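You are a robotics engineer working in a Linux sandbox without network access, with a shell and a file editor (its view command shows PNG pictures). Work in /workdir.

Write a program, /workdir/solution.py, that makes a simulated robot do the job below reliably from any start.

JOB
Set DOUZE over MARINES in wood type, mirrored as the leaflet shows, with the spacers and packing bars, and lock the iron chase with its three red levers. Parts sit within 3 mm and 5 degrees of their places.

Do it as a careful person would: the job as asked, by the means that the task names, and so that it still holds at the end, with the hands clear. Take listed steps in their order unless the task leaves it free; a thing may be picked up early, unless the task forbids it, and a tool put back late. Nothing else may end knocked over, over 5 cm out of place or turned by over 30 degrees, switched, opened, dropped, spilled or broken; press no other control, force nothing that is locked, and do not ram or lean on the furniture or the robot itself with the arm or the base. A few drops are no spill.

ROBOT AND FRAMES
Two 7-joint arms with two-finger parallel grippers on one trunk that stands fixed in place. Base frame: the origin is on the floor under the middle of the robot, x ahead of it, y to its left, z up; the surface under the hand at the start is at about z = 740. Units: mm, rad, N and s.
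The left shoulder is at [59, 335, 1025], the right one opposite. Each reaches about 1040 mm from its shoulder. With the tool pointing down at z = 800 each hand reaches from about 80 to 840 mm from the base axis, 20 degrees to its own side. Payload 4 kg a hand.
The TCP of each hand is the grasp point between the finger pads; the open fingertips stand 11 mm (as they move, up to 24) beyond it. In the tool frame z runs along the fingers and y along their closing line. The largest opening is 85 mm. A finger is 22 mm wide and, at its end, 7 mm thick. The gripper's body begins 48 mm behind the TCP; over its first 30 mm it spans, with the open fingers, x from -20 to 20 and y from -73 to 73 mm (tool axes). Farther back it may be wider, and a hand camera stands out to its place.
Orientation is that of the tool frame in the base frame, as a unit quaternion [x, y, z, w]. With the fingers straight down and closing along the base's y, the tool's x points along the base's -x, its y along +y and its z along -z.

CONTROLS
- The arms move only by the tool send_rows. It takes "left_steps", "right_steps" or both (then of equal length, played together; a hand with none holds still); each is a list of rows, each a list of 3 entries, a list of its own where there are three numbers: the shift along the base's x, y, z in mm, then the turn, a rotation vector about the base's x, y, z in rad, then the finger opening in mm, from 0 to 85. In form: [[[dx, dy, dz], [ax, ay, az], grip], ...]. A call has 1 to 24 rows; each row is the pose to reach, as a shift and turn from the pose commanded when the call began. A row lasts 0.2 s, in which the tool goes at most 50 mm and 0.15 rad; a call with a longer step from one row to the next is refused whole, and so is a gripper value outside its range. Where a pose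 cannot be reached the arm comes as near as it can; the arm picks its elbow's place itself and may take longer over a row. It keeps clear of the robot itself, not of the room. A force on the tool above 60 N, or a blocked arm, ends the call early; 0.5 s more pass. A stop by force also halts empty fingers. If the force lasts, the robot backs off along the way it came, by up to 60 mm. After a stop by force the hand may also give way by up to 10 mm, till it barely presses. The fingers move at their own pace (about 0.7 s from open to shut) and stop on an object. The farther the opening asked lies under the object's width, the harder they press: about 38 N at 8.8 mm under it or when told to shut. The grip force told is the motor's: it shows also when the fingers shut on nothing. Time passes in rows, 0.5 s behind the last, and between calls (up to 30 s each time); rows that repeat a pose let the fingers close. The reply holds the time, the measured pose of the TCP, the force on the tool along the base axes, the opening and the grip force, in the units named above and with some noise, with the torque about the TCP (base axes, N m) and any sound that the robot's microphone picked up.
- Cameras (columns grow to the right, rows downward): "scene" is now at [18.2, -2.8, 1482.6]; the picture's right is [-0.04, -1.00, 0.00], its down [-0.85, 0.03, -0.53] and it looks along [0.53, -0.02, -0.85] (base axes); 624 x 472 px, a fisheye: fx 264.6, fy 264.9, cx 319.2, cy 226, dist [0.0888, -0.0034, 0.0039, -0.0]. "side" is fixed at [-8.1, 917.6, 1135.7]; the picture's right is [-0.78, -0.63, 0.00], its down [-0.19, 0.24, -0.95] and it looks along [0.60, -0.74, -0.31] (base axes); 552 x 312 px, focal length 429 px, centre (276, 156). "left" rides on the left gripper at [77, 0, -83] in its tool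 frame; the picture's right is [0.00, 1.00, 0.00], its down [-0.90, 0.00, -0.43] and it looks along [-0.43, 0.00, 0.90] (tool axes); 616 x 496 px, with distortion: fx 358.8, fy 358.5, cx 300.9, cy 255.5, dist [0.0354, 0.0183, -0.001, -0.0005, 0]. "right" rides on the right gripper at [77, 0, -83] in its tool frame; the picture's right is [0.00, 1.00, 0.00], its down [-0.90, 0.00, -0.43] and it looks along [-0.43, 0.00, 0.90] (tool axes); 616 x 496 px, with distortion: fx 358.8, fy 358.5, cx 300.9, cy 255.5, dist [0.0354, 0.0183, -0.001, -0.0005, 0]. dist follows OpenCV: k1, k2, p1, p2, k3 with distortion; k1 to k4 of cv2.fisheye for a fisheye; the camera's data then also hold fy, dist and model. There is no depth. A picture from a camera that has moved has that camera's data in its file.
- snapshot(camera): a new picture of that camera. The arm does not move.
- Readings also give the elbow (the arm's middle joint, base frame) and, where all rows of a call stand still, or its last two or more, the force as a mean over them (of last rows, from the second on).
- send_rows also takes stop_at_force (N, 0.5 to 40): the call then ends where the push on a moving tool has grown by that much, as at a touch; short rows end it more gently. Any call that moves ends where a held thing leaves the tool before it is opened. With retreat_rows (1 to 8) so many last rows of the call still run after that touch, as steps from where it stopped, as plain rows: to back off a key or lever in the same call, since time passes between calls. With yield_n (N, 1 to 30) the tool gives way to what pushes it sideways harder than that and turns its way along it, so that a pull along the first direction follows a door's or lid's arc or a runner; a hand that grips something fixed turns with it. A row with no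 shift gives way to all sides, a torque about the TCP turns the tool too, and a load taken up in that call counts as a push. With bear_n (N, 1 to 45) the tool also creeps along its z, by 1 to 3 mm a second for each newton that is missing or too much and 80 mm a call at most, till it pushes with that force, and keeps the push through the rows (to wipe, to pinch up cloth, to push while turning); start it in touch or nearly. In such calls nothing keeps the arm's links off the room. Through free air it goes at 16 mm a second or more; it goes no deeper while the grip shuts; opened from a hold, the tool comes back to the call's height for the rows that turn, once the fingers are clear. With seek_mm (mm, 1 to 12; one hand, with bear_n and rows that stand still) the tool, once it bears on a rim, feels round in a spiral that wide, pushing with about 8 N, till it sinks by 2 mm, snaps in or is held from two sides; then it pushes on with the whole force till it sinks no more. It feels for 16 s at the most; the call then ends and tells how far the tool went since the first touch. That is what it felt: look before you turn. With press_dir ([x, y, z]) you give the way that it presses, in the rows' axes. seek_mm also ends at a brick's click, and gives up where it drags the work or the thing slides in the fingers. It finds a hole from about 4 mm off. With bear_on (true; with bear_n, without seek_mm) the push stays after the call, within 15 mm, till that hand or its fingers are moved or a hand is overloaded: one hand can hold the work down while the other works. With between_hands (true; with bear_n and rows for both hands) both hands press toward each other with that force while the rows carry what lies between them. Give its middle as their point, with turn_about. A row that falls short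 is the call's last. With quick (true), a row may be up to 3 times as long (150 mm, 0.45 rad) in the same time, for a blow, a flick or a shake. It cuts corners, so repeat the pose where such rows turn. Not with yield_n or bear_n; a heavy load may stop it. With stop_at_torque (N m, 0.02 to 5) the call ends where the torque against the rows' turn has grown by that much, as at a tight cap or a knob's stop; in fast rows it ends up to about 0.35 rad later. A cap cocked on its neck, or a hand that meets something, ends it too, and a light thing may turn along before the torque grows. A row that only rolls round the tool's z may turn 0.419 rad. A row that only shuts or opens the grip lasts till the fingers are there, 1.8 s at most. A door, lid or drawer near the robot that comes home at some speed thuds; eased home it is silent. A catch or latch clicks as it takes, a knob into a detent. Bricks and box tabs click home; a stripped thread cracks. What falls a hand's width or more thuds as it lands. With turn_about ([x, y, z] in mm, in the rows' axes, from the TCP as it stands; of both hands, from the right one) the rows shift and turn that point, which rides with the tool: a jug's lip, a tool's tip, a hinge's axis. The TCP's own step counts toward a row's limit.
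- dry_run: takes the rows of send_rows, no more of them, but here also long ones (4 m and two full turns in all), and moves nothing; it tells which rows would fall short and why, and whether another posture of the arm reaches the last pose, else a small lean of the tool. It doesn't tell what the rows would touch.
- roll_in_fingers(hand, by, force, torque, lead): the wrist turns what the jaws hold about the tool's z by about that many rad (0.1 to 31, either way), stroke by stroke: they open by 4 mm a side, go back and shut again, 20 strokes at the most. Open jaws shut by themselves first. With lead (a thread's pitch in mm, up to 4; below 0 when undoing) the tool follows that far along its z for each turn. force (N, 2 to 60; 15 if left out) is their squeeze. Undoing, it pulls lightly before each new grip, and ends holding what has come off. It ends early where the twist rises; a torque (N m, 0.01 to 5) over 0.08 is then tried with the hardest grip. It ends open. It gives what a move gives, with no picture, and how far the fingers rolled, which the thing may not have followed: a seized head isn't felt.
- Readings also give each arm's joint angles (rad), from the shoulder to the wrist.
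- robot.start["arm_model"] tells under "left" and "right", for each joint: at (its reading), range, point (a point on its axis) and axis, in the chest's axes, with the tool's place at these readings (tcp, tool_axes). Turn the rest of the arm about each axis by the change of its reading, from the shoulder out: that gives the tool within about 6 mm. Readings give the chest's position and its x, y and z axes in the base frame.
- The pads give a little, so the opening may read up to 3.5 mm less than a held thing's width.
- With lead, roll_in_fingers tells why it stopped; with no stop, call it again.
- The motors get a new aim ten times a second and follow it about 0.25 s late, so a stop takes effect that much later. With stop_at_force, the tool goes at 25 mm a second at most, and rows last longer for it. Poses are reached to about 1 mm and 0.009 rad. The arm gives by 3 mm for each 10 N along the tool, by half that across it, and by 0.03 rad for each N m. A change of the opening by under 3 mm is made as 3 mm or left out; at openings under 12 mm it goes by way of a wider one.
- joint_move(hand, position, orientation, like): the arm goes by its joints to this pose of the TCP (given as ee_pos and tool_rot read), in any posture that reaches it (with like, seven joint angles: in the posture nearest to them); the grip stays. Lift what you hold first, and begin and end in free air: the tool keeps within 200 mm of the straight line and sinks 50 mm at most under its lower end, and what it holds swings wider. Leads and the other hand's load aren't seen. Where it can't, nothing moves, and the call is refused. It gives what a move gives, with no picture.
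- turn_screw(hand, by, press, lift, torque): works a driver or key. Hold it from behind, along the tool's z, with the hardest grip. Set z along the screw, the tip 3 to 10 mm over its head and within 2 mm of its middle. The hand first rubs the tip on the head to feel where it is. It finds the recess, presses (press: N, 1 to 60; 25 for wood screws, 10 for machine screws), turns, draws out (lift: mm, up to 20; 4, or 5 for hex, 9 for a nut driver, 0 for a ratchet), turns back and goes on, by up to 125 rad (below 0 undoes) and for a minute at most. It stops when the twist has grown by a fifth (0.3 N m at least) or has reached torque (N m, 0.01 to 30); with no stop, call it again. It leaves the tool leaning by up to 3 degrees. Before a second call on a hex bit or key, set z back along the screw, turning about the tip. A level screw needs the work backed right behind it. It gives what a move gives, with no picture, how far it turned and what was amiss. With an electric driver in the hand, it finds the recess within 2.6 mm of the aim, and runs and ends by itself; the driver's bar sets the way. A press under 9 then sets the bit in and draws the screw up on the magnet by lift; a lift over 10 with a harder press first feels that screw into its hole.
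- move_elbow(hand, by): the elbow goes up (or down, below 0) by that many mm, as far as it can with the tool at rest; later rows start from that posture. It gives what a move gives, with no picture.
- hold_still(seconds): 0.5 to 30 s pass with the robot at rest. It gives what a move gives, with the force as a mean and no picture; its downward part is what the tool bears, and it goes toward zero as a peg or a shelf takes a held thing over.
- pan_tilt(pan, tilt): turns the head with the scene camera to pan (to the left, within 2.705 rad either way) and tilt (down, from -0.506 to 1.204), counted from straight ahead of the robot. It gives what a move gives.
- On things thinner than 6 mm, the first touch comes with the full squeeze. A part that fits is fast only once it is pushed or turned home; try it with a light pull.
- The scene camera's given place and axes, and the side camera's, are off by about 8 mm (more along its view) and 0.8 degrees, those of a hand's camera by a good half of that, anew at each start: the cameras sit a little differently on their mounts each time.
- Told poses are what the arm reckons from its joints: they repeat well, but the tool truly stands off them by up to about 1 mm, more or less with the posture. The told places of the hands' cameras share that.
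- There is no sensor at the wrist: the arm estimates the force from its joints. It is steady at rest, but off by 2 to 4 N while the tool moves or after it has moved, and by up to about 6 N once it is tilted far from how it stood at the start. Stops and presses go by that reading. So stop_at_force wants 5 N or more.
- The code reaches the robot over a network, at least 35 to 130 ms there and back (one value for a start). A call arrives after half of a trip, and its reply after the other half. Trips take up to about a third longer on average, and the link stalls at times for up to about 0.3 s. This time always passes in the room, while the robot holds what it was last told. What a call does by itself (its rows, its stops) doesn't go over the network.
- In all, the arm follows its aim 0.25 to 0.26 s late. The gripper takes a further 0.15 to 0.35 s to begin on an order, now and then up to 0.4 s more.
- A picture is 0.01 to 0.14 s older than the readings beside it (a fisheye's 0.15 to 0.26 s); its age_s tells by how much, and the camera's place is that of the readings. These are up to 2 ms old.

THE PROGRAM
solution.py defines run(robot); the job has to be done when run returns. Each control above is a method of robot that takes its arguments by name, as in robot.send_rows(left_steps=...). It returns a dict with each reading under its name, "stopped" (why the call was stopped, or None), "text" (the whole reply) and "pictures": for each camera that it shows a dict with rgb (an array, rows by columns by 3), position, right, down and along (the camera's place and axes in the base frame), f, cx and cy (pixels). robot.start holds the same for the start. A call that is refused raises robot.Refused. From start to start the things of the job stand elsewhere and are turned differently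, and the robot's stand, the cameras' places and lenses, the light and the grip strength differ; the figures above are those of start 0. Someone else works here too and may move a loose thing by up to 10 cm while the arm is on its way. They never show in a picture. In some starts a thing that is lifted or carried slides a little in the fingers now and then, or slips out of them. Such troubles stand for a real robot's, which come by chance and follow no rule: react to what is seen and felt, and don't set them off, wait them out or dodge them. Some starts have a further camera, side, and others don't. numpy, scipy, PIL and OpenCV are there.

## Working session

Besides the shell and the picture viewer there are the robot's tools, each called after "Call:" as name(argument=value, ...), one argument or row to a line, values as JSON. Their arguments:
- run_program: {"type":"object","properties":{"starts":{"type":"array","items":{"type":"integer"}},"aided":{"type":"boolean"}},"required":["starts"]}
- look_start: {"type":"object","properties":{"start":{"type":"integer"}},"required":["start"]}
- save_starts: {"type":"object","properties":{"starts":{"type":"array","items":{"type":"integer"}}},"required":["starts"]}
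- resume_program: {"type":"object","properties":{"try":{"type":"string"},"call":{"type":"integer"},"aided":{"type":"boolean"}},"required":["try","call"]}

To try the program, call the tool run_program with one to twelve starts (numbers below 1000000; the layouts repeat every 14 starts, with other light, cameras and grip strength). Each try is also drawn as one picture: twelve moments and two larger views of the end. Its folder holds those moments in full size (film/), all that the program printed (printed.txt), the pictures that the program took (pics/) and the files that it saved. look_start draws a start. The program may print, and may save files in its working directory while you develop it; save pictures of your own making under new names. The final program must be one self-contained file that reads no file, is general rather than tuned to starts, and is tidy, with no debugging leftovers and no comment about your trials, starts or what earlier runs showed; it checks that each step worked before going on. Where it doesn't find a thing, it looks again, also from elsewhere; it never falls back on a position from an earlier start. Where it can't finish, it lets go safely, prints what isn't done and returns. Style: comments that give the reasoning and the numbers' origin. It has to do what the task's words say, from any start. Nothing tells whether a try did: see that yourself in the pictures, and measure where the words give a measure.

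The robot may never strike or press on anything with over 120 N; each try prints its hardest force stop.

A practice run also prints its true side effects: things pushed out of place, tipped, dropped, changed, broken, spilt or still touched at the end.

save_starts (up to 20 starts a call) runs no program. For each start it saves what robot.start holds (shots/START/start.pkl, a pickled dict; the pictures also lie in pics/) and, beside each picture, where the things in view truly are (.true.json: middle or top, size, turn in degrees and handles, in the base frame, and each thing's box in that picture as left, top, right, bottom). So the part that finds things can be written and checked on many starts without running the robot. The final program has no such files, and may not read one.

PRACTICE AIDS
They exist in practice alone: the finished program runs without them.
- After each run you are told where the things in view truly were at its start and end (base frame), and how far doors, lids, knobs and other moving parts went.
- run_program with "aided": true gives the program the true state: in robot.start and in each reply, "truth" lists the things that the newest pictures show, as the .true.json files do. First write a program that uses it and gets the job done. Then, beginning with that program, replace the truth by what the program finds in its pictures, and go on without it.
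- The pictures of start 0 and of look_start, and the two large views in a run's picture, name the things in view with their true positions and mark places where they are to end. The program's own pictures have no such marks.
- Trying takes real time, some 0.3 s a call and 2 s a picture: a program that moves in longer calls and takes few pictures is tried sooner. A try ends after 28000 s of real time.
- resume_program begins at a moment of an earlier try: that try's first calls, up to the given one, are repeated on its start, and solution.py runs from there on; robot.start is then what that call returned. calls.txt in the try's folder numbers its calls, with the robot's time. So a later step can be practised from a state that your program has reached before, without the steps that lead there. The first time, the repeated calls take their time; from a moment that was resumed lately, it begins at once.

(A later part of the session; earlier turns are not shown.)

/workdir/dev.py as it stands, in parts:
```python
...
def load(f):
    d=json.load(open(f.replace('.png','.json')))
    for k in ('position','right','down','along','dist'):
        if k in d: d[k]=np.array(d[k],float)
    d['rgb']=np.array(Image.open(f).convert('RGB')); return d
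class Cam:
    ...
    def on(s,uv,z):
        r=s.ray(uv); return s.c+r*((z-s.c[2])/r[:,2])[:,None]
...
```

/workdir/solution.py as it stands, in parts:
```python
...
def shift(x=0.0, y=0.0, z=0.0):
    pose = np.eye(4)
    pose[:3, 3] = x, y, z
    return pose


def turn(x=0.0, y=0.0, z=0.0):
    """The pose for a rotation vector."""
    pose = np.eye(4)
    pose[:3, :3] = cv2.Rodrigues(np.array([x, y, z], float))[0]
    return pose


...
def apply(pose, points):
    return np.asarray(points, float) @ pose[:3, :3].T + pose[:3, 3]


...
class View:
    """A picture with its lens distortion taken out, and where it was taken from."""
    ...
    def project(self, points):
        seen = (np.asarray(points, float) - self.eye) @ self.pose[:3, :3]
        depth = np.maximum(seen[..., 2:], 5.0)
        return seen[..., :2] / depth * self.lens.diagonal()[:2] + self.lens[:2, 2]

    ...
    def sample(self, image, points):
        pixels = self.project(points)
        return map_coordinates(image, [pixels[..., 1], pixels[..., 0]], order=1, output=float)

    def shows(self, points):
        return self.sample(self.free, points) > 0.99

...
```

```bash
cd /workdir && cat ba1.py; cat gl0.py gl2.py wrglyph.py; cat mont.py; python3 -c "
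import json
d=json.load(open('shots/0/pics/000_scene.true.json')) if __import__('os').path.exists('shots/0/pics/000_scene.true.json') else None
print(d)
"; ls shots/0 shots/0/pics
```

```text
from dev import *
L=sorted(glob.glob('runs/004_start0/pics/*_left.png'))[1:13]; Rr=sorted(glob.glob('runs/004_start0/pics/*_right.png'))[1:12]
cams=[(0,Cam(load(f))) for f in L]+[(1,Cam(load(f))) for f in Rr]
for h,c in cams: c.g=gaussian_filter(c.P['rgb'].astype(float).mean(2),0.7)
names='x y yaw W D rail zr zs su0 su1 sv0 sv1'.split()
p0=np.r_[657,-46,np.pi/2,232,131,14,763,750,-33,266,-30,172,np.zeros(12)]
def edges(p):
    x,y,yaw,W,D,t,zr,zs,a0,a1,b0,b1=p[:12]
    R=Rot.from_euler('z',yaw).as_matrix(); out=[]
    def rect(u0,u1,v0,v1,z,side,pol,kind):
        C=np.array([[u0,v0,z],[u1,v0,z],[u1,v1,z],[u0,v1,z]])
        for i in range(4):
            A,B=C[i],C[(i+1)%4]; d=(B-A)/np.linalg.norm(B-A); n=side*np.array([d[1],-d[0],0])
            for s in np.linspace(.08,.92,20): out.append(np.r_[R@(A+s*(B-A))+[x,y,0],R@d,R@n,pol,kind])
    rect(a0,a1,b0,b1,zs,1,-1,0); rect(-t,W+t,-t,D+t,zr,1,1,1); rect(0,W,0,D,zr,-1,1,2)
    rect(-t,W+t,-t,D+t,zs,1,1,3)
    return np.array(out)
def match(p,rng):
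    E=edges(p); M=[]
    for h,c in cams:
        c.set(p[12+6*h:18+6*h])
        face=((c.c-E[:,:3])*E[:,6:9]).sum(1)
        uv=c.proj(E[:,:3]); t=c.proj(E[:,:3]+E[:,3:6])-uv; t/=np.linalg.norm(t,axis=1)[:,None]; n=np.c_[t[:,1],-t[:,0]]
        n*=np.sign(((c.proj(E[:,:3]+E[:,6:9])-uv)*n).sum(1))[:,None]
        ok=np.where(E[:,10]==3,face>20,face<0)&(uv[:,0]>10)&(uv[:,0]<606)&(uv[:,1]>10)&(uv[:,1]<486)
        ok&=~((uv[:,1]>295)&(abs(uv[:,0]-301)>105))
        s=np.arange(-rng,rng+.1,.25)
        pr=np.mean([map_coordinates(c.g,((uv+k*t)[:,None]+s[None,:,None]*n[:,None]).transpose(2,0,1)[::-1],order=3,mode='nearest') for k in (-2,0,2)],0)
        g=np.gradient(pr,axis=1)*4*E[:,9:10]; k=g[:,1:-1].argmax(1)+1; i=np.arange(len(k))
        a,b,d=g[i,k-1],g[i,k],g[i,k+1]; off=s[k]+.25*np.clip(.5*(a-d)/(a-2*b+d-1e-9),-1,1)
        ok&=(b>6)&(k>1)&(k<len(s)-2)
        M.append((np.where(ok)[0],(uv+off[:,None]*n)[ok],n[ok]))
    return M
def res(p,M,sep=False):
    E=edges(p); r=[]
    for (h,c),(i,q,n) in zip(cams,M):
        c.set(p[12+6*h:18+6*h]); r.append(((c.proj(E[i,:3])-q)*n).sum(1)*np.where(E[i,10]==3,.3,1))
    return r if sep else np.concatenate(r)
p=p0
for rng in (12,8,5,3,3):
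    M=match(p,rng); o=least_squares(res,p,args=(M,),loss='cauchy',f_scale=rng/6,x_scale='jac'); p=o.x
print(dict(zip(names,p[:12].round(2).tolist())),np.degrees(p[2])); print(p[12:].reshape(2,6).round(4)); print([round(float(np.median(abs(r))),2) for r in res(p,M,True)])
np.save('ba1.npy',p)
from dev import *
D={'left':np.array([2.38,2.8,-3.07,-.002,.0036,-.0058]),'right':np.array([5.15,-1.98,2.94,.0014,.0041,.0098])}
T=json.load(open('shots/0/pics/000_scene.true.json'))['things']
T={t['name'].split()[1].upper()+('2' if t['centre'][0]==394 else ''):t for t in T if t['name'].startswith('letter')}
T['C']=dict(centre=[511,353],yaw=92,size=[27,36]); T['P']=dict(centre=[580,355],yaw=92,size=[25,36])
V=dict(R=('047_left','051_left'),C=('054_left','058_left'),P=('062_left','065_left'),A=('069_left','073_left'),I=('076_left','080_left'),S=('084_left','087_left'),O=('091_left','095_left'),M=('112_left','116_left'),D=('158_right','161_right'),E2=('165_right','168_right'),E=('172_right','175_right'),U=('178_right','182_right'),N=('185_right','188_right'),Z=('192_right','195_right'))
if __name__=='__main__':
  ims=[]
  for k,fs in V.items():
    col=[]
    for f in fs:
        c=Cam(load(f'runs/004_start0/pics/{f}.png'),D[f[4:]]); t=T[k]
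        o=c.ortho(t['centre'],763,np.radians(t['yaw']),48,52,5).copy(); w=t['size'][0]
        cv2.rectangle(o,(int(120-w*2.5),40),(int(120+w*2.5),220),(0,255,0),1); col.append(o)
    ims.append(np.vstack(col))
  Image.fromarray(np.vstack([np.hstack(ims[:7]),np.hstack(ims[7:])])).save('v/a.png')
import pickle,cv2,numpy as np
G=pickle.load(open('glyphs.pkl','rb')); P={}
for k in 'CDOPRSU':
    m=G[k].copy(); w=dict(U=11.2).get(k,13); m[:,:int(250-w*10)]=0; m[:,int(250+w*10):]=0; m[:250-156]=0; m[250+156:]=0
    m=(cv2.GaussianBlur(m.astype('f4'),(0,0),2)>.5).astype('u1')
    cs=sorted(cv2.findContours(m,cv2.RETR_LIST,cv2.CHAIN_APPROX_NONE)[0],key=cv2.contourArea,reverse=True)
    P[k]=[(cv2.approxPolyDP(c,3.2,True)[:,0]+.5-250)/10*[-1,1] for c in cs if cv2.contourArea(c)>300]
h=15.6
P['I']=[[(-5,-h),(5,-h),(5,h),(-5,h)]]
P['A']=[[(-4.5,-h),(4.5,-h),(12.4,h),(4.7,h),(3.6,11.2),(-3.6,11.2),(-4.7,h),(-12.4,h)],[(0,-6.3),(2.5,4),(-2.5,4)]]
P['E']=[[(-9.3,-h),(9.3,-h),(9.3,-8),(-2.2,-8),(-2.2,-3.9),(7.7,-3.9),(7.7,3.5),(-2.2,3.5),(-2.2,8),(9.3,8),(9.3,h),(-9.3,h)]]
P['M']=[[(-15.4,-h),(-3.8,-h),(0,2),(3.8,-h),(15.4,-h),(15.4,h),(7.5,h),(7.5,-4.8),(3.4,h),(-3.4,h),(-7.5,-4.8),(-7.5,h),(-15.4,h)]]
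P['N']=[[(-12.1,-h),(-5,-h),(4.5,-2),(4.5,-h),(12.1,-h),(12.1,h),(5,h),(-4.5,2),(-4.5,h),(-12.1,h)]]
P['Z']=[[(-9.8,-h),(9.8,-h),(9.8,-12.5),(0,8),(9.8,8),(9.8,h),(-9.8,h),(-9.8,12.5),(0,-8),(-9.8,-8)]]
P={k:[np.array(c,float) for c in v] for k,v in P.items()}
pickle.dump(P,open('poly0.pkl','wb'))
import pickle,sys,textwrap,numpy as np
P=pickle.load(open(sys.argv[1],'rb'))
out='''# The letters' faces, traced from close pictures: u, v pairs in tenths of a mm from
# the block's middle. A bar sets off the outline of a counter.
FACES = {
'''
for k in sorted(P):
    s=' | '.join(' '.join(f'{round(a*10)},{round(b*10)}' for a,b in c) for c in P[k])
    L=textwrap.wrap(s,84)
    out+=f'    "{k}": '+'\n         '.join(f'"{l}{" " if i<len(L)-1 else ""}"' for i,l in enumerate(L))+',\n'
out+='''}
GLYPHS = {letter: [np.array([pair.split(",") for pair in outline.split()], float) / 10
                   for outline in text.split("|")] for letter, text in FACES.items()}

'''
open('src/b_glyphs.py','w').write(out)
import sys
from PIL import Image, ImageDraw
def mont(files,out,cols=4,scale=0.75,crop=None,rot=0):
    ims=[Image.open(f).convert('RGB') for f in files]
    if crop: ims=[i.crop(crop) for i in ims]
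    w,h=[int(x*scale) for x in ims[0].size]
    M=Image.new('RGB',(w*cols,h*((len(ims)+cols-1)//cols)))
    for k,(i,f) in enumerate(zip(ims,files)):
        i=i.rotate(rot).resize((w,h),Image.LANCZOS); ImageDraw.Draw(i).text((3,3),f.split('/')[-1],fill='yellow',font_size=14)
        M.paste(i,((k%cols)*w,(k//cols)*h))
    M.save(out)
if __name__=='__main__':
    mont(sys.argv[3:],'v/a.png',int(sys.argv[1]),float(sys.argv[2]))
{'time_s': 0.0, 'things': [{'name': 'blank spacer', 'centre': [635.0, -232.0, 748.0], 'size': [25.0, 36.0, 17.0], 'yaw': 48.0, 'tilt': 0, 'foot_top_z': [740.0, 757.0], 'box': [371, 178, 383, 190]}, {'name': 'letter d block', 'centre': [427.0, 6.0, 752.0], 'size': [28.0, 36.0, 23.0], 'yaw': -108.0, 'tilt': 0, 'foot_top_z': [740.0, 763.0], 'box': [309, 228, 320, 243]}, {'name': 'letter o block', 'centre': [390.0, 108.0, 752.0], 'size': [28.0, 36.0, 23.0], 'yaw': -163.0, 'tilt': 0, 'foot_top_z': [740.0, 763.0], 'box': [275, 240, 289, 254]}, {'name': 'letter u block', 'centre': [535.0, -295.0, 752.0], 'size': [26.0, 36.0, 23.0], 'yaw': -9.0, 'tilt': 0, 'foot_top_z': [740.0, 763.0], 'box': [394, 201, 405, 211]}, {'name': 'letter z block', 'centre': [662.0, -148.0, 752.0], 'size': [24.0, 36.0, 23.0], 'yaw': -51.0, 'tilt': 0, 'foot_top_z': [740.0, 763.0], 'box': [348, 173, 360, 185]}, {'name': 'letter e block', 'centre': [453.0, -211.0, 752.0], 'size': [22.0, 36.0, 23.0], 'yaw': 17.0, 'tilt': 0, 'foot_top_z': [740.0, 763.0], 'box': [374, 221, 388, 232]}, {'name': 'blank spacer', 'centre': [692.0, -206.0, 748.0], 'size': [25.0, 36.0, 17.0], 'yaw': -36.0, 'tilt': 0, 'foot_top_z': [740.0, 757.0], 'box': [363, 168, 375, 178]}, {'name': 'letter m block', 'centre': [860.0, 389.0, 752.0], 'size': [34.0, 36.0, 23.0], 'yaw': -180.0, 'tilt': 0, 'foot_top_z': [740.0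, 763.0]}, {'name': 'letter a block', 'centre': [457.0, 485.0, 752.0], 'size': [29.0, 36.0, 23.0], 'yaw': 146.0, 'tilt': 0, 'foot_top_z': [740.0, 763.0], 'box': [169, 226, 183, 239]}, {'name': 'letter r block', 'centre': [557.0, 267.0, 752.0], 'size': [27.0, 36.0, 23.0], 'yaw': 83.0, 'tilt': 0, 'foot_top_z': [740.0, 763.0], 'box': [233, 199, 244, 212]}, {'name': 'letter i block', 'centre': [405.0, 332.0, 752.0], 'size': [14.0, 36.0, 23.0], 'yaw': -49.0, 'tilt': 0, 'foot_top_z': [740.0, 763.0], 'box': [208, 238, 219, 251]}, {'name': 'letter n block', 'centre': [603.0, -174.0, 752.0], 'size': [28.0, 36.0, 23.0], 'yaw': 110.0, 'tilt': 0, 'foot_top_z': [740.0, 763.0], 'box': [358, 185, 369, 198]}, {'name': 'letter e block', 'centre': [394.0, -53.0, 752.0], 'size': [22.0, 36.0, 23.0], 'yaw': -23.0, 'tilt': 0, 'foot_top_z': [740.0, 763.0], 'box': [327, 238, 340, 251]}, {'name': 'letter s block', 'centre': [373.0, 161.0, 752.0], 'size': [24.0, 36.0, 23.0], 'yaw': -81.0, 'tilt': 0, 'foot_top_z': [740.0, 763.0], 'box': [260, 246, 270, 260]}, {'name': 'thin spacing strip', 'centre': [703.0, 497.0, 748.0], 'size': [178.0, 8.0, 17.0], 'yaw': 94.0, 'tilt': 0, 'foot_top_z': [740.0, 757.0], 'box': [168, 174, 210, 184]}, {'name': 'short packing bar', 'centre': [629.0, 422.0, 748.0], 'size': [79.0, 12.0, 17.0], 'yaw': 89.0, 'tilt': 0, 'foot_top_z': [740.0, 757.0], 'box': [191, 190, 213, 196]}]}
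shots/0:
pics
start.pkl

shots/0/pics:
000_left.json
000_left.png
000_left.true.json
000_right.json
000_right.png
000_right.true.json
000_scene.json
000_scene.png
000_scene.true.json
000_side.json
000_side.png
000_side.true.json
```

```bash
cd /workdir && python3 mont.py 3 1.0 runs/002_start0/pics/{003,006,008,010,013,015}_left.png && cp v/a.png v/b.png && python3 mont.py 4 0.75 shots/{1,2,3,4,5,6,7,8,9,10,11,12}/pics/000_scene.png
```

```text
(no output)
```

View /workdir/v/b.png

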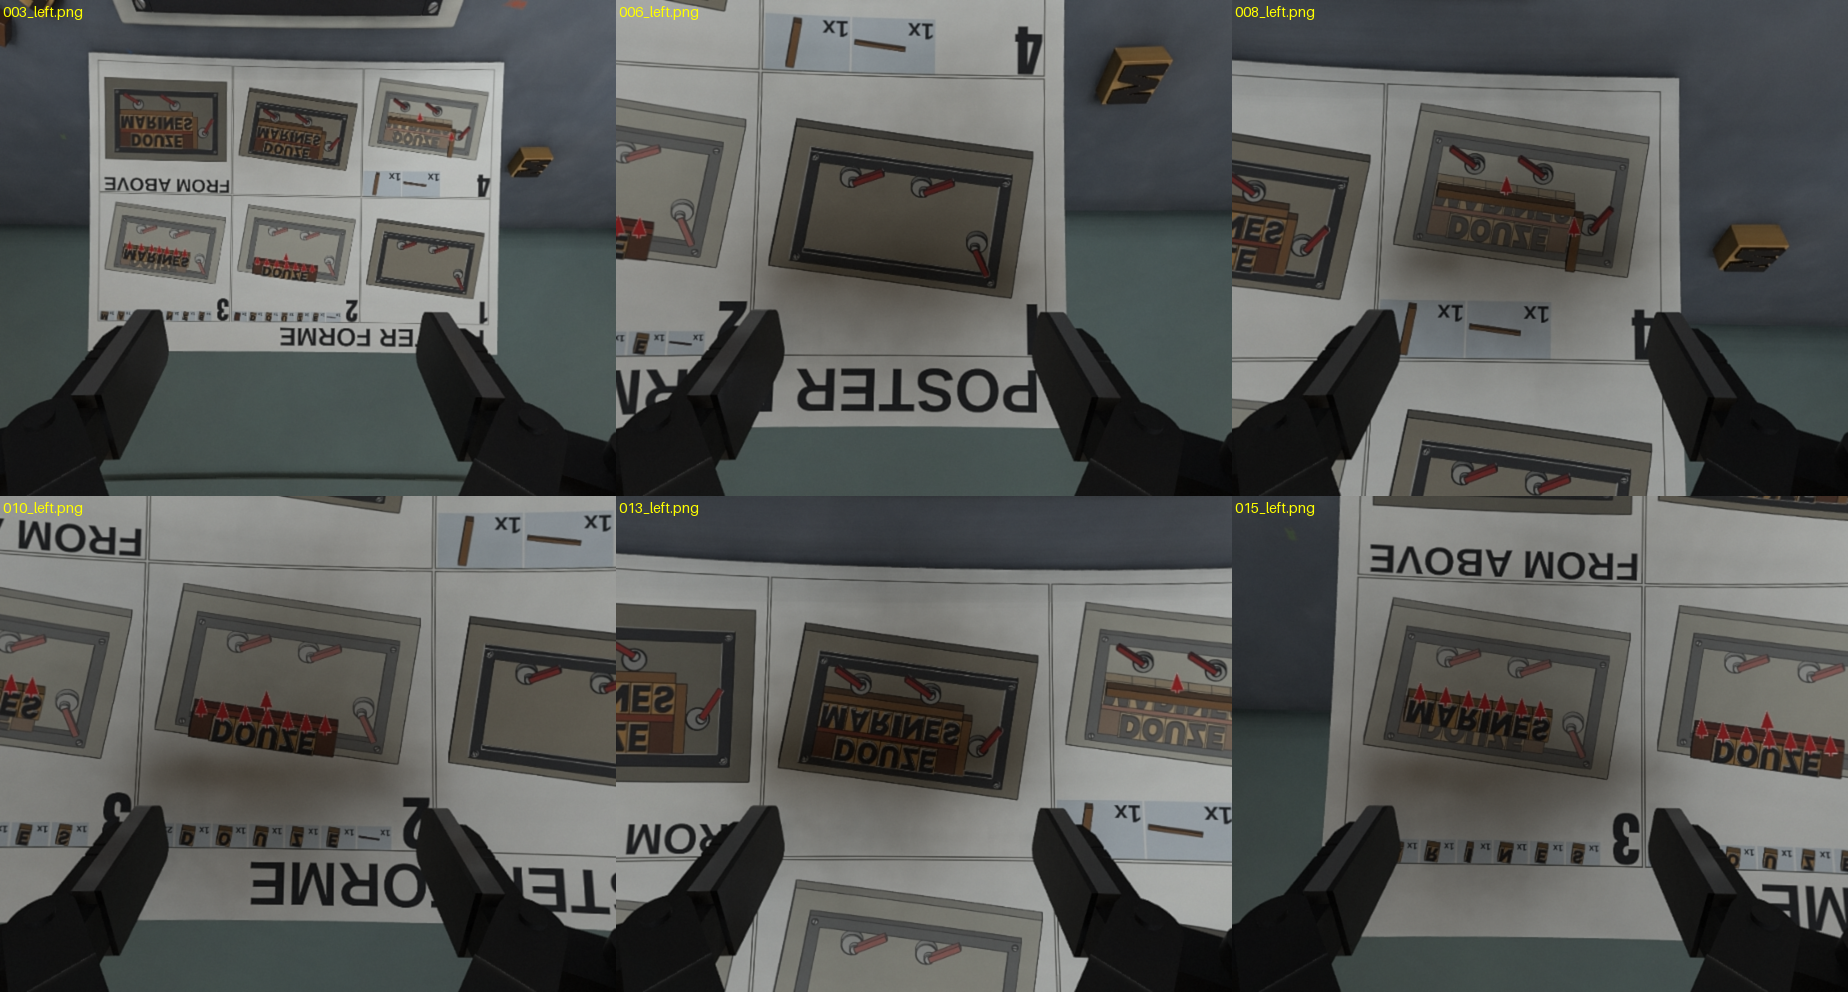

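View /workdir/v/a.png

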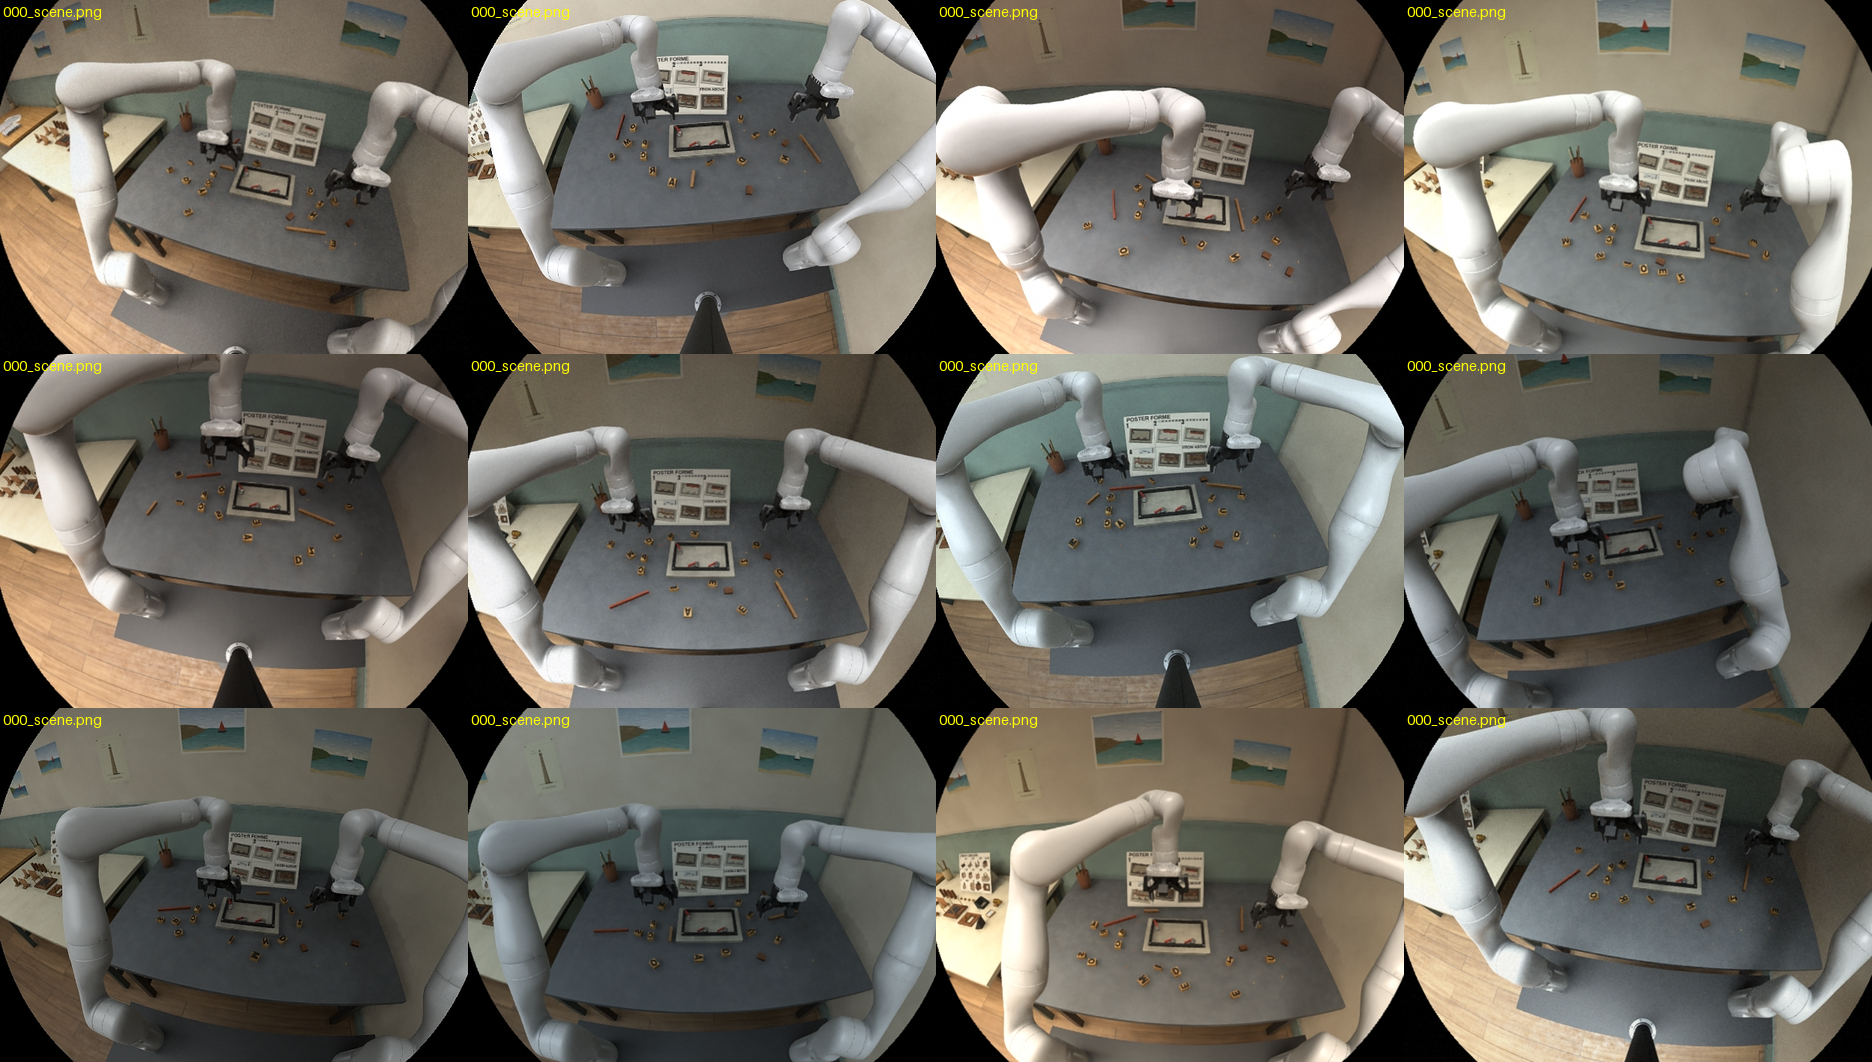

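```bash
cd /workdir && grep -n -i "command" runs/*/printed.txt | cut -c1-900 | head -8; head -30 runs/005_start0/calls.txt | cut -c1-200; python3 -c "
import pickle,numpy as np
d=pickle.load(open('shots/0/start.pkl','rb')); print(d.keys())
for h in ('left','right'):
  m=d['arm_model'][h]; print(m.keys() if isinstance(m,dict) else type(m))
  print(m)
"
```

```text
runs/005_start0/printed.txt:1:touch left 450 200 0 stopped in row 10 (left hand): the force on the tool changed by as much as was asked; the commanded pose now lies on the row's line, as far along as the tool got [-1.1, -0.5, 0.1] [450.3, 200.4, 764.4] [0.2, 0.0, 1.2] [450.3, 200.5, 764.4] [0.2, 0.2, 0.4]
runs/005_start0/printed.txt:5:touch left 450 200 30 stopped in row 11 (left hand): the force on the tool changed by as much as was asked; the commanded pose now lies on the row's line, as far along as the tool got [0.0, -0.5, 0.1] [450.7, 199.8, 764.0] [-0.5, -0.9, 1.3] [451.0, 199.7, 764.0] [-0.1, -1.1, 0.9]
runs/005_start0/printed.txt:9:touch left 450 200 50 stopped in row 5 (left hand): the force on the tool changed by as much as was asked; the commanded pose now lies on the row's line, as far along as the tool got [-0.5, 0.3, 7.1] [453.7, 200.2, 774.6] [-0.9, -1.1, 2.8] [453.7, 200.2, 774.7] [-0.8, -0.7, 2.6]
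runs/005_start0/printed.txt:13:touch left 450 200 85 stopped in row 5 (left hand): the force on the tool changed by as much as was asked; the commanded pose now lies on the row's line, as far along as the tool got [2.1, 2.2, 11.3] [456.7, 200.3, 767.5] [-0.1, -0.6, 2.9] [456.6, 200.3, 767.6] [0.0, -1.1, 3.2]
runs/005_start0/printed.txt:17:touch left 610 50 0 stopped in row 11 (left hand): the force on the tool changed by as much as was asked; the commanded pose now lies on the row's line, as far along as the tool got [2.3, -0.5, -0.2] [609.9, 50.3, 784.6] [1.6, -0.4, 1.8] [610.1, 50.1, 784.6] [1.7, -0.6, 1.1]
runs/005_start0/printed.txt:21:touch left 661 50 0 stopped in row 12 (left hand): the force on the tool changed by as much as was asked; the commanded pose now lies on the row's line, as far along as the tool got [1.3, 0.2, -0.7] [661.5, 50.0, 796.2] [1.0, 1.0, 0.7] [661.6, 49.9, 796.2] [1.3, 0.7, -0.1]
runs/005_start0/printed.txt:25:touch right 610 50 0 stopped in row 13 (right hand): the force on the tool changed by as much as was asked; the commanded pose now lies on the row's line, as far along as the tool got [-1.3, -1.1, -0.3] [610.9, 49.2, 783.3] [-1.2, -1.3, 0.9] [611.0, 49.4, 783.3] [-0.8, -0.8, 0.1]
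runs/005_start0/printed.txt:44:248 stopped in row 7 (right hand): the arm was blocked (hand on something outside); the commanded pose is now the measured one [516.7, -20.1, 800.6] [-2.1, 0.2, 1.3] []
1 3.0 s send_rows
2 6.1 s send_rows
3 7.1 s send_rows
4 7.9 s send_rows
5 9.0 s hold_still
6 11.7 s send_rows
7 12.8 s hold_still
8 13.8 s send_rows
9 15.0 s send_rows
10 16.2 s send_rows
11 17.5 s send_rows
12 18.4 s send_rows
13 19.5 s hold_still
14 22.2 s send_rows
15 23.3 s hold_still
16 24.3 s send_rows
17 25.6 s send_rows
18 26.8 s send_rows
19 28.1 s send_rows
20 28.9 s send_rows
21 30.0 s hold_still
22 31.7 s send_rows
23 32.8 s hold_still
24 33.8 s send_rows
25 35.0 s send_rows
26 36.2 s send_rows
27 37.5 s send_rows
28 38.3 s send_rows
29 39.5 s hold_still
30 41.1 s send_rows
dict_keys(['stopped', 'text', 'time_s', 'left_ee_pos', 'left_tool_rot', 'left_ft_force', 'left_moment', 'left_finger_gap', 'left_gripper_force', 'left_joint angles', 'left_elbow', 'right_ee_pos', 'right_tool_rot', 'right_ft_force', 'right_moment', 'right_finger_gap', 'right_gripper_force', 'right_joint angles', 'right_elbow', 'chest position', 'chest axes', 'head pan, tilt', 'pictures', 'arm_model'])
dict_keys(['at', 'range', 'point', 'axis', 'slides', 'tcp', 'tool_axes'])
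{'at': [-0.16441, 0.47892, -0.66078, 1.50936, 0.30177, 1.25542, 2.6056], 'range': [[-3.05433, 3.05433], [-2.19911, 2.19911], [-3.05433, 3.05433], [0.03491, 2.53073], [-3.05433, 3.05433], [-2.04204, 2.04204], [-3.05433, 3.05433]], 'point': [[60.0, 330.0, -128.4], [59.1, 335.3, 0.0], [153.7, 357.5, 186.7], [246.8, 367.8, 375.2], [414.7, 261.2, 312.7], [501.3, 209.6, 280.0], [501.4, 209.3, 112.5]], 'axis': [[0.0, 0.0, -1.0], [-0.1637, 0.9865, 0.0], [0.4546, 0.0754, 0.8875], [0.408, 0.8681, -0.2828], [0.8181, -0.4851, -0.3088], [0.51, 0.8602, -0.0002], [0.0011, -0.0009, -1.0]], 'slides': [False, False, False, False, False, False, False], 'tcp': [501.5, 209.2, -29.5], 'tool_axes': [[-1.0, -0.0009, -0.0011], [-0.0009, 1.0, -0.0009], [0.0011, -0.0009, -1.0]]}
dict_keys(['at', 'range', 'point', 'axis', 'slides', 'tcp', 'tool_axes'])
{'at': [-0.36373, 0.5421, -0.97005, 1.51146, 0.45379, 1.32977, 2.49233], 'range': [[-3.05433, 3.05433], [-2.19911, 2.19911], [-3.05433, 3.05433], [0.03491, 2.53073], [-3.05433, 3.05433], [-2.04204, 2.04204], [-3.05433, 3.05433]], 'point': [[60.0, -330.0, -128.4], [58.1, -335.0, 0.0], [157.3, -379.6, 180.2], [255.8, -413.3, 363.1], [414.0, -286.0, 315.7], [495.8, -223.7, 290.3], [495.5, -223.7, 122.8]], 'axis': [[0.0, 0.0, 1.0], [0.3558, 0.9346, 0.0], [-0.4822, 0.1836, -0.8566], [-0.4593, 0.7796, 0.4257], [-0.7732, -0.5868, 0.2404], [-0.6045, 0.7966, 0.0002], [0.0015, 0.0009, 1.0]], 'slides': [False, False, False, False, False, False, False], 'tcp': [495.3, -223.8, -19.2], 'tool_axes': [[-1.0, 0.0002, 0.0015], [0.0002, 1.0, -0.0009], [-0.0015, -0.0009, -1.0]]}
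```

```bash
cd /workdir && head -c 3500 runs/002_start0/printed.txt; echo ------; tail -c 2500 runs/005_start0/printed.txt
```

```text
[{'name': 'blank spacer', 'centre': [635.0, -232.0, 748.0], 'size': [25.0, 36.0, 17.0], 'yaw': 48.0, 'tilt': 0, 'foot_top_z': [740.0, 757.0]}, {'name': 'letter d block', 'centre': [427.0, 6.0, 752.0], 'size': [28.0, 36.0, 23.0], 'yaw': -108.0, 'tilt': 0, 'foot_top_z': [740.0, 763.0]}, {'name': 'letter o block', 'centre': [390.0, 108.0, 752.0], 'size': [28.0, 36.0, 23.0], 'yaw': -163.0, 'tilt': 0, 'foot_top_z': [740.0, 763.0]}, {'name': 'letter u block', 'centre': [535.0, -295.0, 752.0], 'size': [26.0, 36.0, 23.0], 'yaw': -9.0, 'tilt': 0, 'foot_top_z': [740.0, 763.0]}, {'name': 'letter z block', 'centre': [662.0, -148.0, 752.0], 'size': [24.0, 36.0, 23.0], 'yaw': -51.0, 'tilt': 0, 'foot_top_z': [740.0, 763.0]}, {'name': 'letter e block', 'centre': [453.0, -211.0, 752.0], 'size': [22.0, 36.0, 23.0], 'yaw': 17.0, 'tilt': 0, 'foot_top_z': [740.0, 763.0]}, {'name': 'blank spacer', 'centre': [692.0, -206.0, 748.0], 'size': [25.0, 36.0, 17.0], 'yaw': -36.0, 'tilt': 0, 'foot_top_z': [740.0, 757.0]}, {'name': 'letter m block', 'centre': [860.0, 389.0, 752.0], 'size': [34.0, 36.0, 23.0], 'yaw': -180.0, 'tilt': 0, 'foot_top_z': [740.0, 763.0]}, {'name': 'letter a block', 'centre': [457.0, 485.0, 752.0], 'size': [29.0, 36.0, 23.0], 'yaw': 146.0, 'tilt': 0, 'foot_top_z': [740.0, 763.0]}, {'name': 'letter r block', 'centre': [557.0, 267.0, 752.0], 'size': [27.0, 36.0, 23.0], 'yaw': 83.0, 'tilt': 0, 'foot_top_z': [740.0, 763.0]}, {'name': 'letter i block', 'centre': [405.0, 332.0, 752.0], 'size': [14.0, 36.0, 23.0], 'yaw': -49.0, 'tilt': 0, 'foot_top_z': [740.0, 763.0]}, {'name': 'letter n block', 'centre': [603.0, -174.0, 752.0], 'size': [28.0, 36.0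, 23.0], 'yaw': 110.0, 'tilt': 0, 'foot_top_z': [740.0, 763.0]}, {'name': 'letter e block', 'centre': [394.0, -53.0, 752.0], 'size': [22.0, 36.0, 23.0], 'yaw': -23.0, 'tilt': 0, 'foot_top_z': [740.0, 763.0]}, {'name': 'letter s block', 'centre': [373.0, 161.0, 752.0], 'size': [24.0, 36.0, 23.0], 'yaw': -81.0, 'tilt': 0, 'foot_top_z': [740.0, 763.0]}, {'name': 'thin spacing strip', 'centre': [703.0, 497.0, 748.0], 'size': [178.0, 8.0, 17.0], 'yaw': 94.0, 'tilt': 0, 'foot_top_z': [740.0, 757.0]}, {'name': 'short packing bar', 'centre': [629.0, 422.0, 748.0], 'size': [79.0, 12.0, 17.0], 'yaw': 89.0, 'tilt': 0, 'foot_top_z': [740.0, 757.0]}]
time_s: 1.6
left_ee_pos: [501.6, 209.3, 995.2]
left_tool_rot: [-0.001, 1.0, -0.001, 0.0]
left_ft_force: [0.1, 0.0, -0.3]
left_moment: [0.08, -0.02, 0.01]
left_finger_gap: 85.2
left_gripper_force: 0.1
left_joint angles: [-0.164, 0.48, -0.661, 1.51, 0.302, 1.255, 2.606]
left_elbow: [247.0, 367.9, 1400.1]
right_ee_pos: [449.3, -400.2, 1005.7]
right_tool_rot: [-0.001, 1.0, 0.002, 0.001]
right_ft_force: [0.6, 0.8, -1.4]
right_moment: [-0.24, 0.18, 0.0]
right_finger_gap: 85.2
right_gripper_force: 0.1
right_joint angles: [-0.935, 0.447, -1.086, 1.681, 0.41, 1.265, 2.908]
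right_elbow: [157.9, -478.0, 1407.1]
right joints allow a turn about the tool's z of: [6.283, -0.873]
chest position: [-0.0, 0.1, 1024.7]
chest axes: [[1.0, 0.0, 0.0], [0.0, 1.0, 0.0], [0.0, 0.0, 1.0]]
head pan, tilt: [-0.038, 1.014]
dict_keys(['stopped', 'text', 'time_s', 'left_ee_pos', 'left_tool_rot', 'left_ft_force', 'left_moment', 'left_finger_gap', 'left_gripper_force', 'left_joint angles', 'left_elbow', 'right_ee_pos', 'right_tool_rot', 'right_ft_force', 'right_moment', 'right_finger_gap', 'right_gripper_force', 'right_joint angles', 'right_elbow', "right joints allow a turn about the tool's z of", 'chest ------
96.2] [1.0, 1.0, 0.7] [661.6, 49.9, 796.2] [1.3, 0.7, -0.1]
   zero [661.6, 49.9, 796.2] [1.3, 0.7, 0.0]
   -2 [661.7, 49.8, 796.2] [0.3, 1.3, 2.9]
   +40 [661.8, 49.9, 834.8] [0.8, 0.2, -0.7]
touch right 610 50 0 stopped in row 13 (right hand): the force on the tool changed by as much as was asked; the commanded pose now lies on the row's line, as far along as the tool got [-1.3, -1.1, -0.3] [610.9, 49.2, 783.3] [-1.2, -1.3, 0.9] [611.0, 49.4, 783.3] [-0.8, -0.8, 0.1]
   zero [610.6, 49.3, 783.3] [0.3, -1.2, 1.9]
   -2 [610.5, 49.4, 783.3] [-1.3, -2.4, 5.0]
   +40 [610.5, 49.4, 820.3] [-0.5, 0.5, -1.4]
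98 None [543.0, 32.2, 799.6] [3.5, 2.0, -2.3] []
108 None [536.9, 31.0, 799.7] [6.0, 8.2, -4.8] []
118 None [530.0, 27.1, 799.6] [3.6, 7.5, -4.3] []
128 None [525.4, 24.8, 800.0] [3.9, 6.5, -4.3] []
138 None [522.2, 22.7, 800.1] [2.1, 8.4, -2.9] []
148 None [518.3, 17.2, 800.3] [1.6, 9.8, -1.9] []
158 None [515.7, 12.4, 800.5] [-2.3, 7.8, -0.4] []
168 None [514.0, 7.1, 800.4] [-5.3, 6.9, 0.4] []
178 None [514.2, 1.2, 800.1] [-8.1, 7.4, 1.3] []
188 None [515.4, -4.3, 800.0] [-8.9, 5.8, 3.1] []
198 None [516.6, -8.3, 799.6] [-7.5, 5.4, 0.8] []
208 None [519.3, -13.5, 799.5] [-10.4, 7.3, 0.0] []
218 None [518.1, -15.4, 799.8] [-11.9, 8.6, 0.1] []
228 None [517.3, -17.2, 799.6] [-22.8, 9.4, 0.0] []
238 None [517.0, -19.1, 799.9] [-32.9, 10.3, 3.2] []
248 stopped in row 7 (right hand): the arm was blocked (hand on something outside); the commanded pose is now the measured one [516.7, -20.1, 800.6] [-2.1, 0.2, 1.3] []
time_s: 191.8
left_ee_pos: [450.1, 399.7, 1000.3]
left_tool_rot: [0.709, -0.705, -0.001, 0.003]
left_ft_force: [-0.5, -0.7, -0.5]
left_moment: [0.16, -0.02, 0.04]
left_finger_gap: 85.2
left_gripper_force: 0.1
left_joint angles: [-0.606, 0.312, -0.559, 1.693, 0.173, 1.194, 1.569]
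left_elbow: [160.1, 407.0, 1426.0]
right_ee_pos: [516.7, -20.1, 800.6]
right_tool_rot: [0.209, 0.977, 0.012, -0.036]
right_ft_force: [-2.1, 0.2, 1.3]
right_moment: [-0.04, 0.14, -0.15]
right_finger_gap: 0.0
right_gripper_force: 30.5
right_joint angles: [0.148, 1.019, -0.831, 1.368, 0.7, 1.093, 1.662]
right_elbow: [413.0, -285.1, 1249.1]
right joints allow a turn about the tool's z of: [5.934, -1.571]
chest position: [-0.0, -0.0, 1024.9]
chest axes: [[1.0, 0.0, 0.0], [0.0, 1.0, -0.0001], [0.0, 0.0001, 1.0]]
head pan, tilt: [-0.038, 1.014]
stops so far: 1
stopped in row 7 (right hand): the arm was blocked (hand on something outside); the commanded pose is now the measured one
```

```bash
cd /workdir && export OMP_NUM_THREADS=1 && cat > lf0.py <<'E'
from dev import *
from solution import View, shift, turn, apply
D=np.array([2.38,2.8,-3.07,-.002,.0036,-.0058]); M=shift(*D[:3])@turn(*D[3:])
fs=['003','006','008','010','013','015']
V=[View(load(f'runs/002_start0/pics/{f}_left.png'),mount=M) for f in fs]+[View(load('runs/002_start0/pics/000_scene.png'))]
for v in V: v.g=gaussian_filter(v.light,.8)
def frame(p): return shift(p[0],p[1],p[6])@turn(z=p[2])@turn(y=p[3])
def pts(p):
    W,H=p[4:6]; s=np.linspace(.05,.95,25); o=np.zeros(25); P=[];N=[]
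    for a,b,n in (((s-.5)*W,o,(0,-1)),((s-.5)*W,o+H,(0,1)),(o-W/2,s*H,(-1,0)),(o+W/2,s*H,(1,0))):
        P.append(np.c_[o,a,b]); N.append(np.c_[o,o+n[0],o+n[1]])
    return np.vstack(P),np.vstack(N)
# corners picked in 003
v=V[0]
c=Cam(load('runs/002_start0/pics/003_left.png'),D)
print(c.on([[89,52],[504,63]],740))
p=np.array([737,81,0,.52,402,300,740.])
for rng in (25,12,6,4):
    P,N=pts(p); F=frame(p); obs=[]
    for v in V[:6]:
        s=np.arange(-rng,rng,.25); X=apply(F,P[:,None]+s[None,:,None]*N[:,None])
        g=-np.gradient(v.sample(v.g,X),axis=1); k=g.argmax(1); ok=v.shows(X).all(1)&(g.max(1)>.02)
        uv=v.project(X[np.arange(100),k]); ok&=~((uv[:,1]>295)&(abs(uv[:,0]-301)>105))
        obs.append((ok,uv))
    def res(p):
        P,N=pts(p); F=frame(p); r=[]
        for v,(ok,uv) in zip(V,obs):
            a=v.project(apply(F,P)); t=v.project(apply(F,P+np.cross(N,[1,0,0])))-a; t/=np.linalg.norm(t,axis=1)[:,None]
            r.append(((a-uv)[:,0]*t[:,1]-(a-uv)[:,1]*t[:,0])[ok])
        return np.concatenate(r)
    o=least_squares(res,p,loss='cauchy',x_scale='jac'); p=o.x; print(p.round(3),np.median(abs(o.fun)),len(o.fun))
ims=[]
for v in (V[0],V[1],V[6]):
    im=v.rgb.astype('u1').copy()
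    for q in v.project(apply(frame(p),pts(p)[0])): cv2.circle(im,np.int32(q),1,(255,0,0),-1)
    ims.append(im[:496,:616] if im.shape[0]<600 else im[100:596,330:946])
Image.fromarray(np.hstack(ims)).save('v/a.png')
E
python3 lf0.py
```

```text
[[ 723.04041645 -133.26923506  740.        ]
 [ 731.83091388  293.30958703  740.        ]]
[7.26489e+02 8.15320e+01 1.60000e-02 4.39000e-01 4.12055e+02 2.96894e+02
 7.42340e+02] 7.522872076419731 177
[ 7.25752e+02  7.95570e+01 -1.50000e-02  5.25000e-01  4.25868e+02
  3.06030e+02  7.39797e+02] 0.4528741390032307 160
[ 7.25844e+02  7.95120e+01 -1.50000e-02  5.27000e-01  4.26243e+02
  3.06371e+02  7.39628e+02] 0.48206132090989495 166
[ 7.25905e+02  7.94710e+01 -1.50000e-02  5.27000e-01  4.26422e+02
  3.06431e+02  7.39543e+02] 0.4724089424599781 166
```

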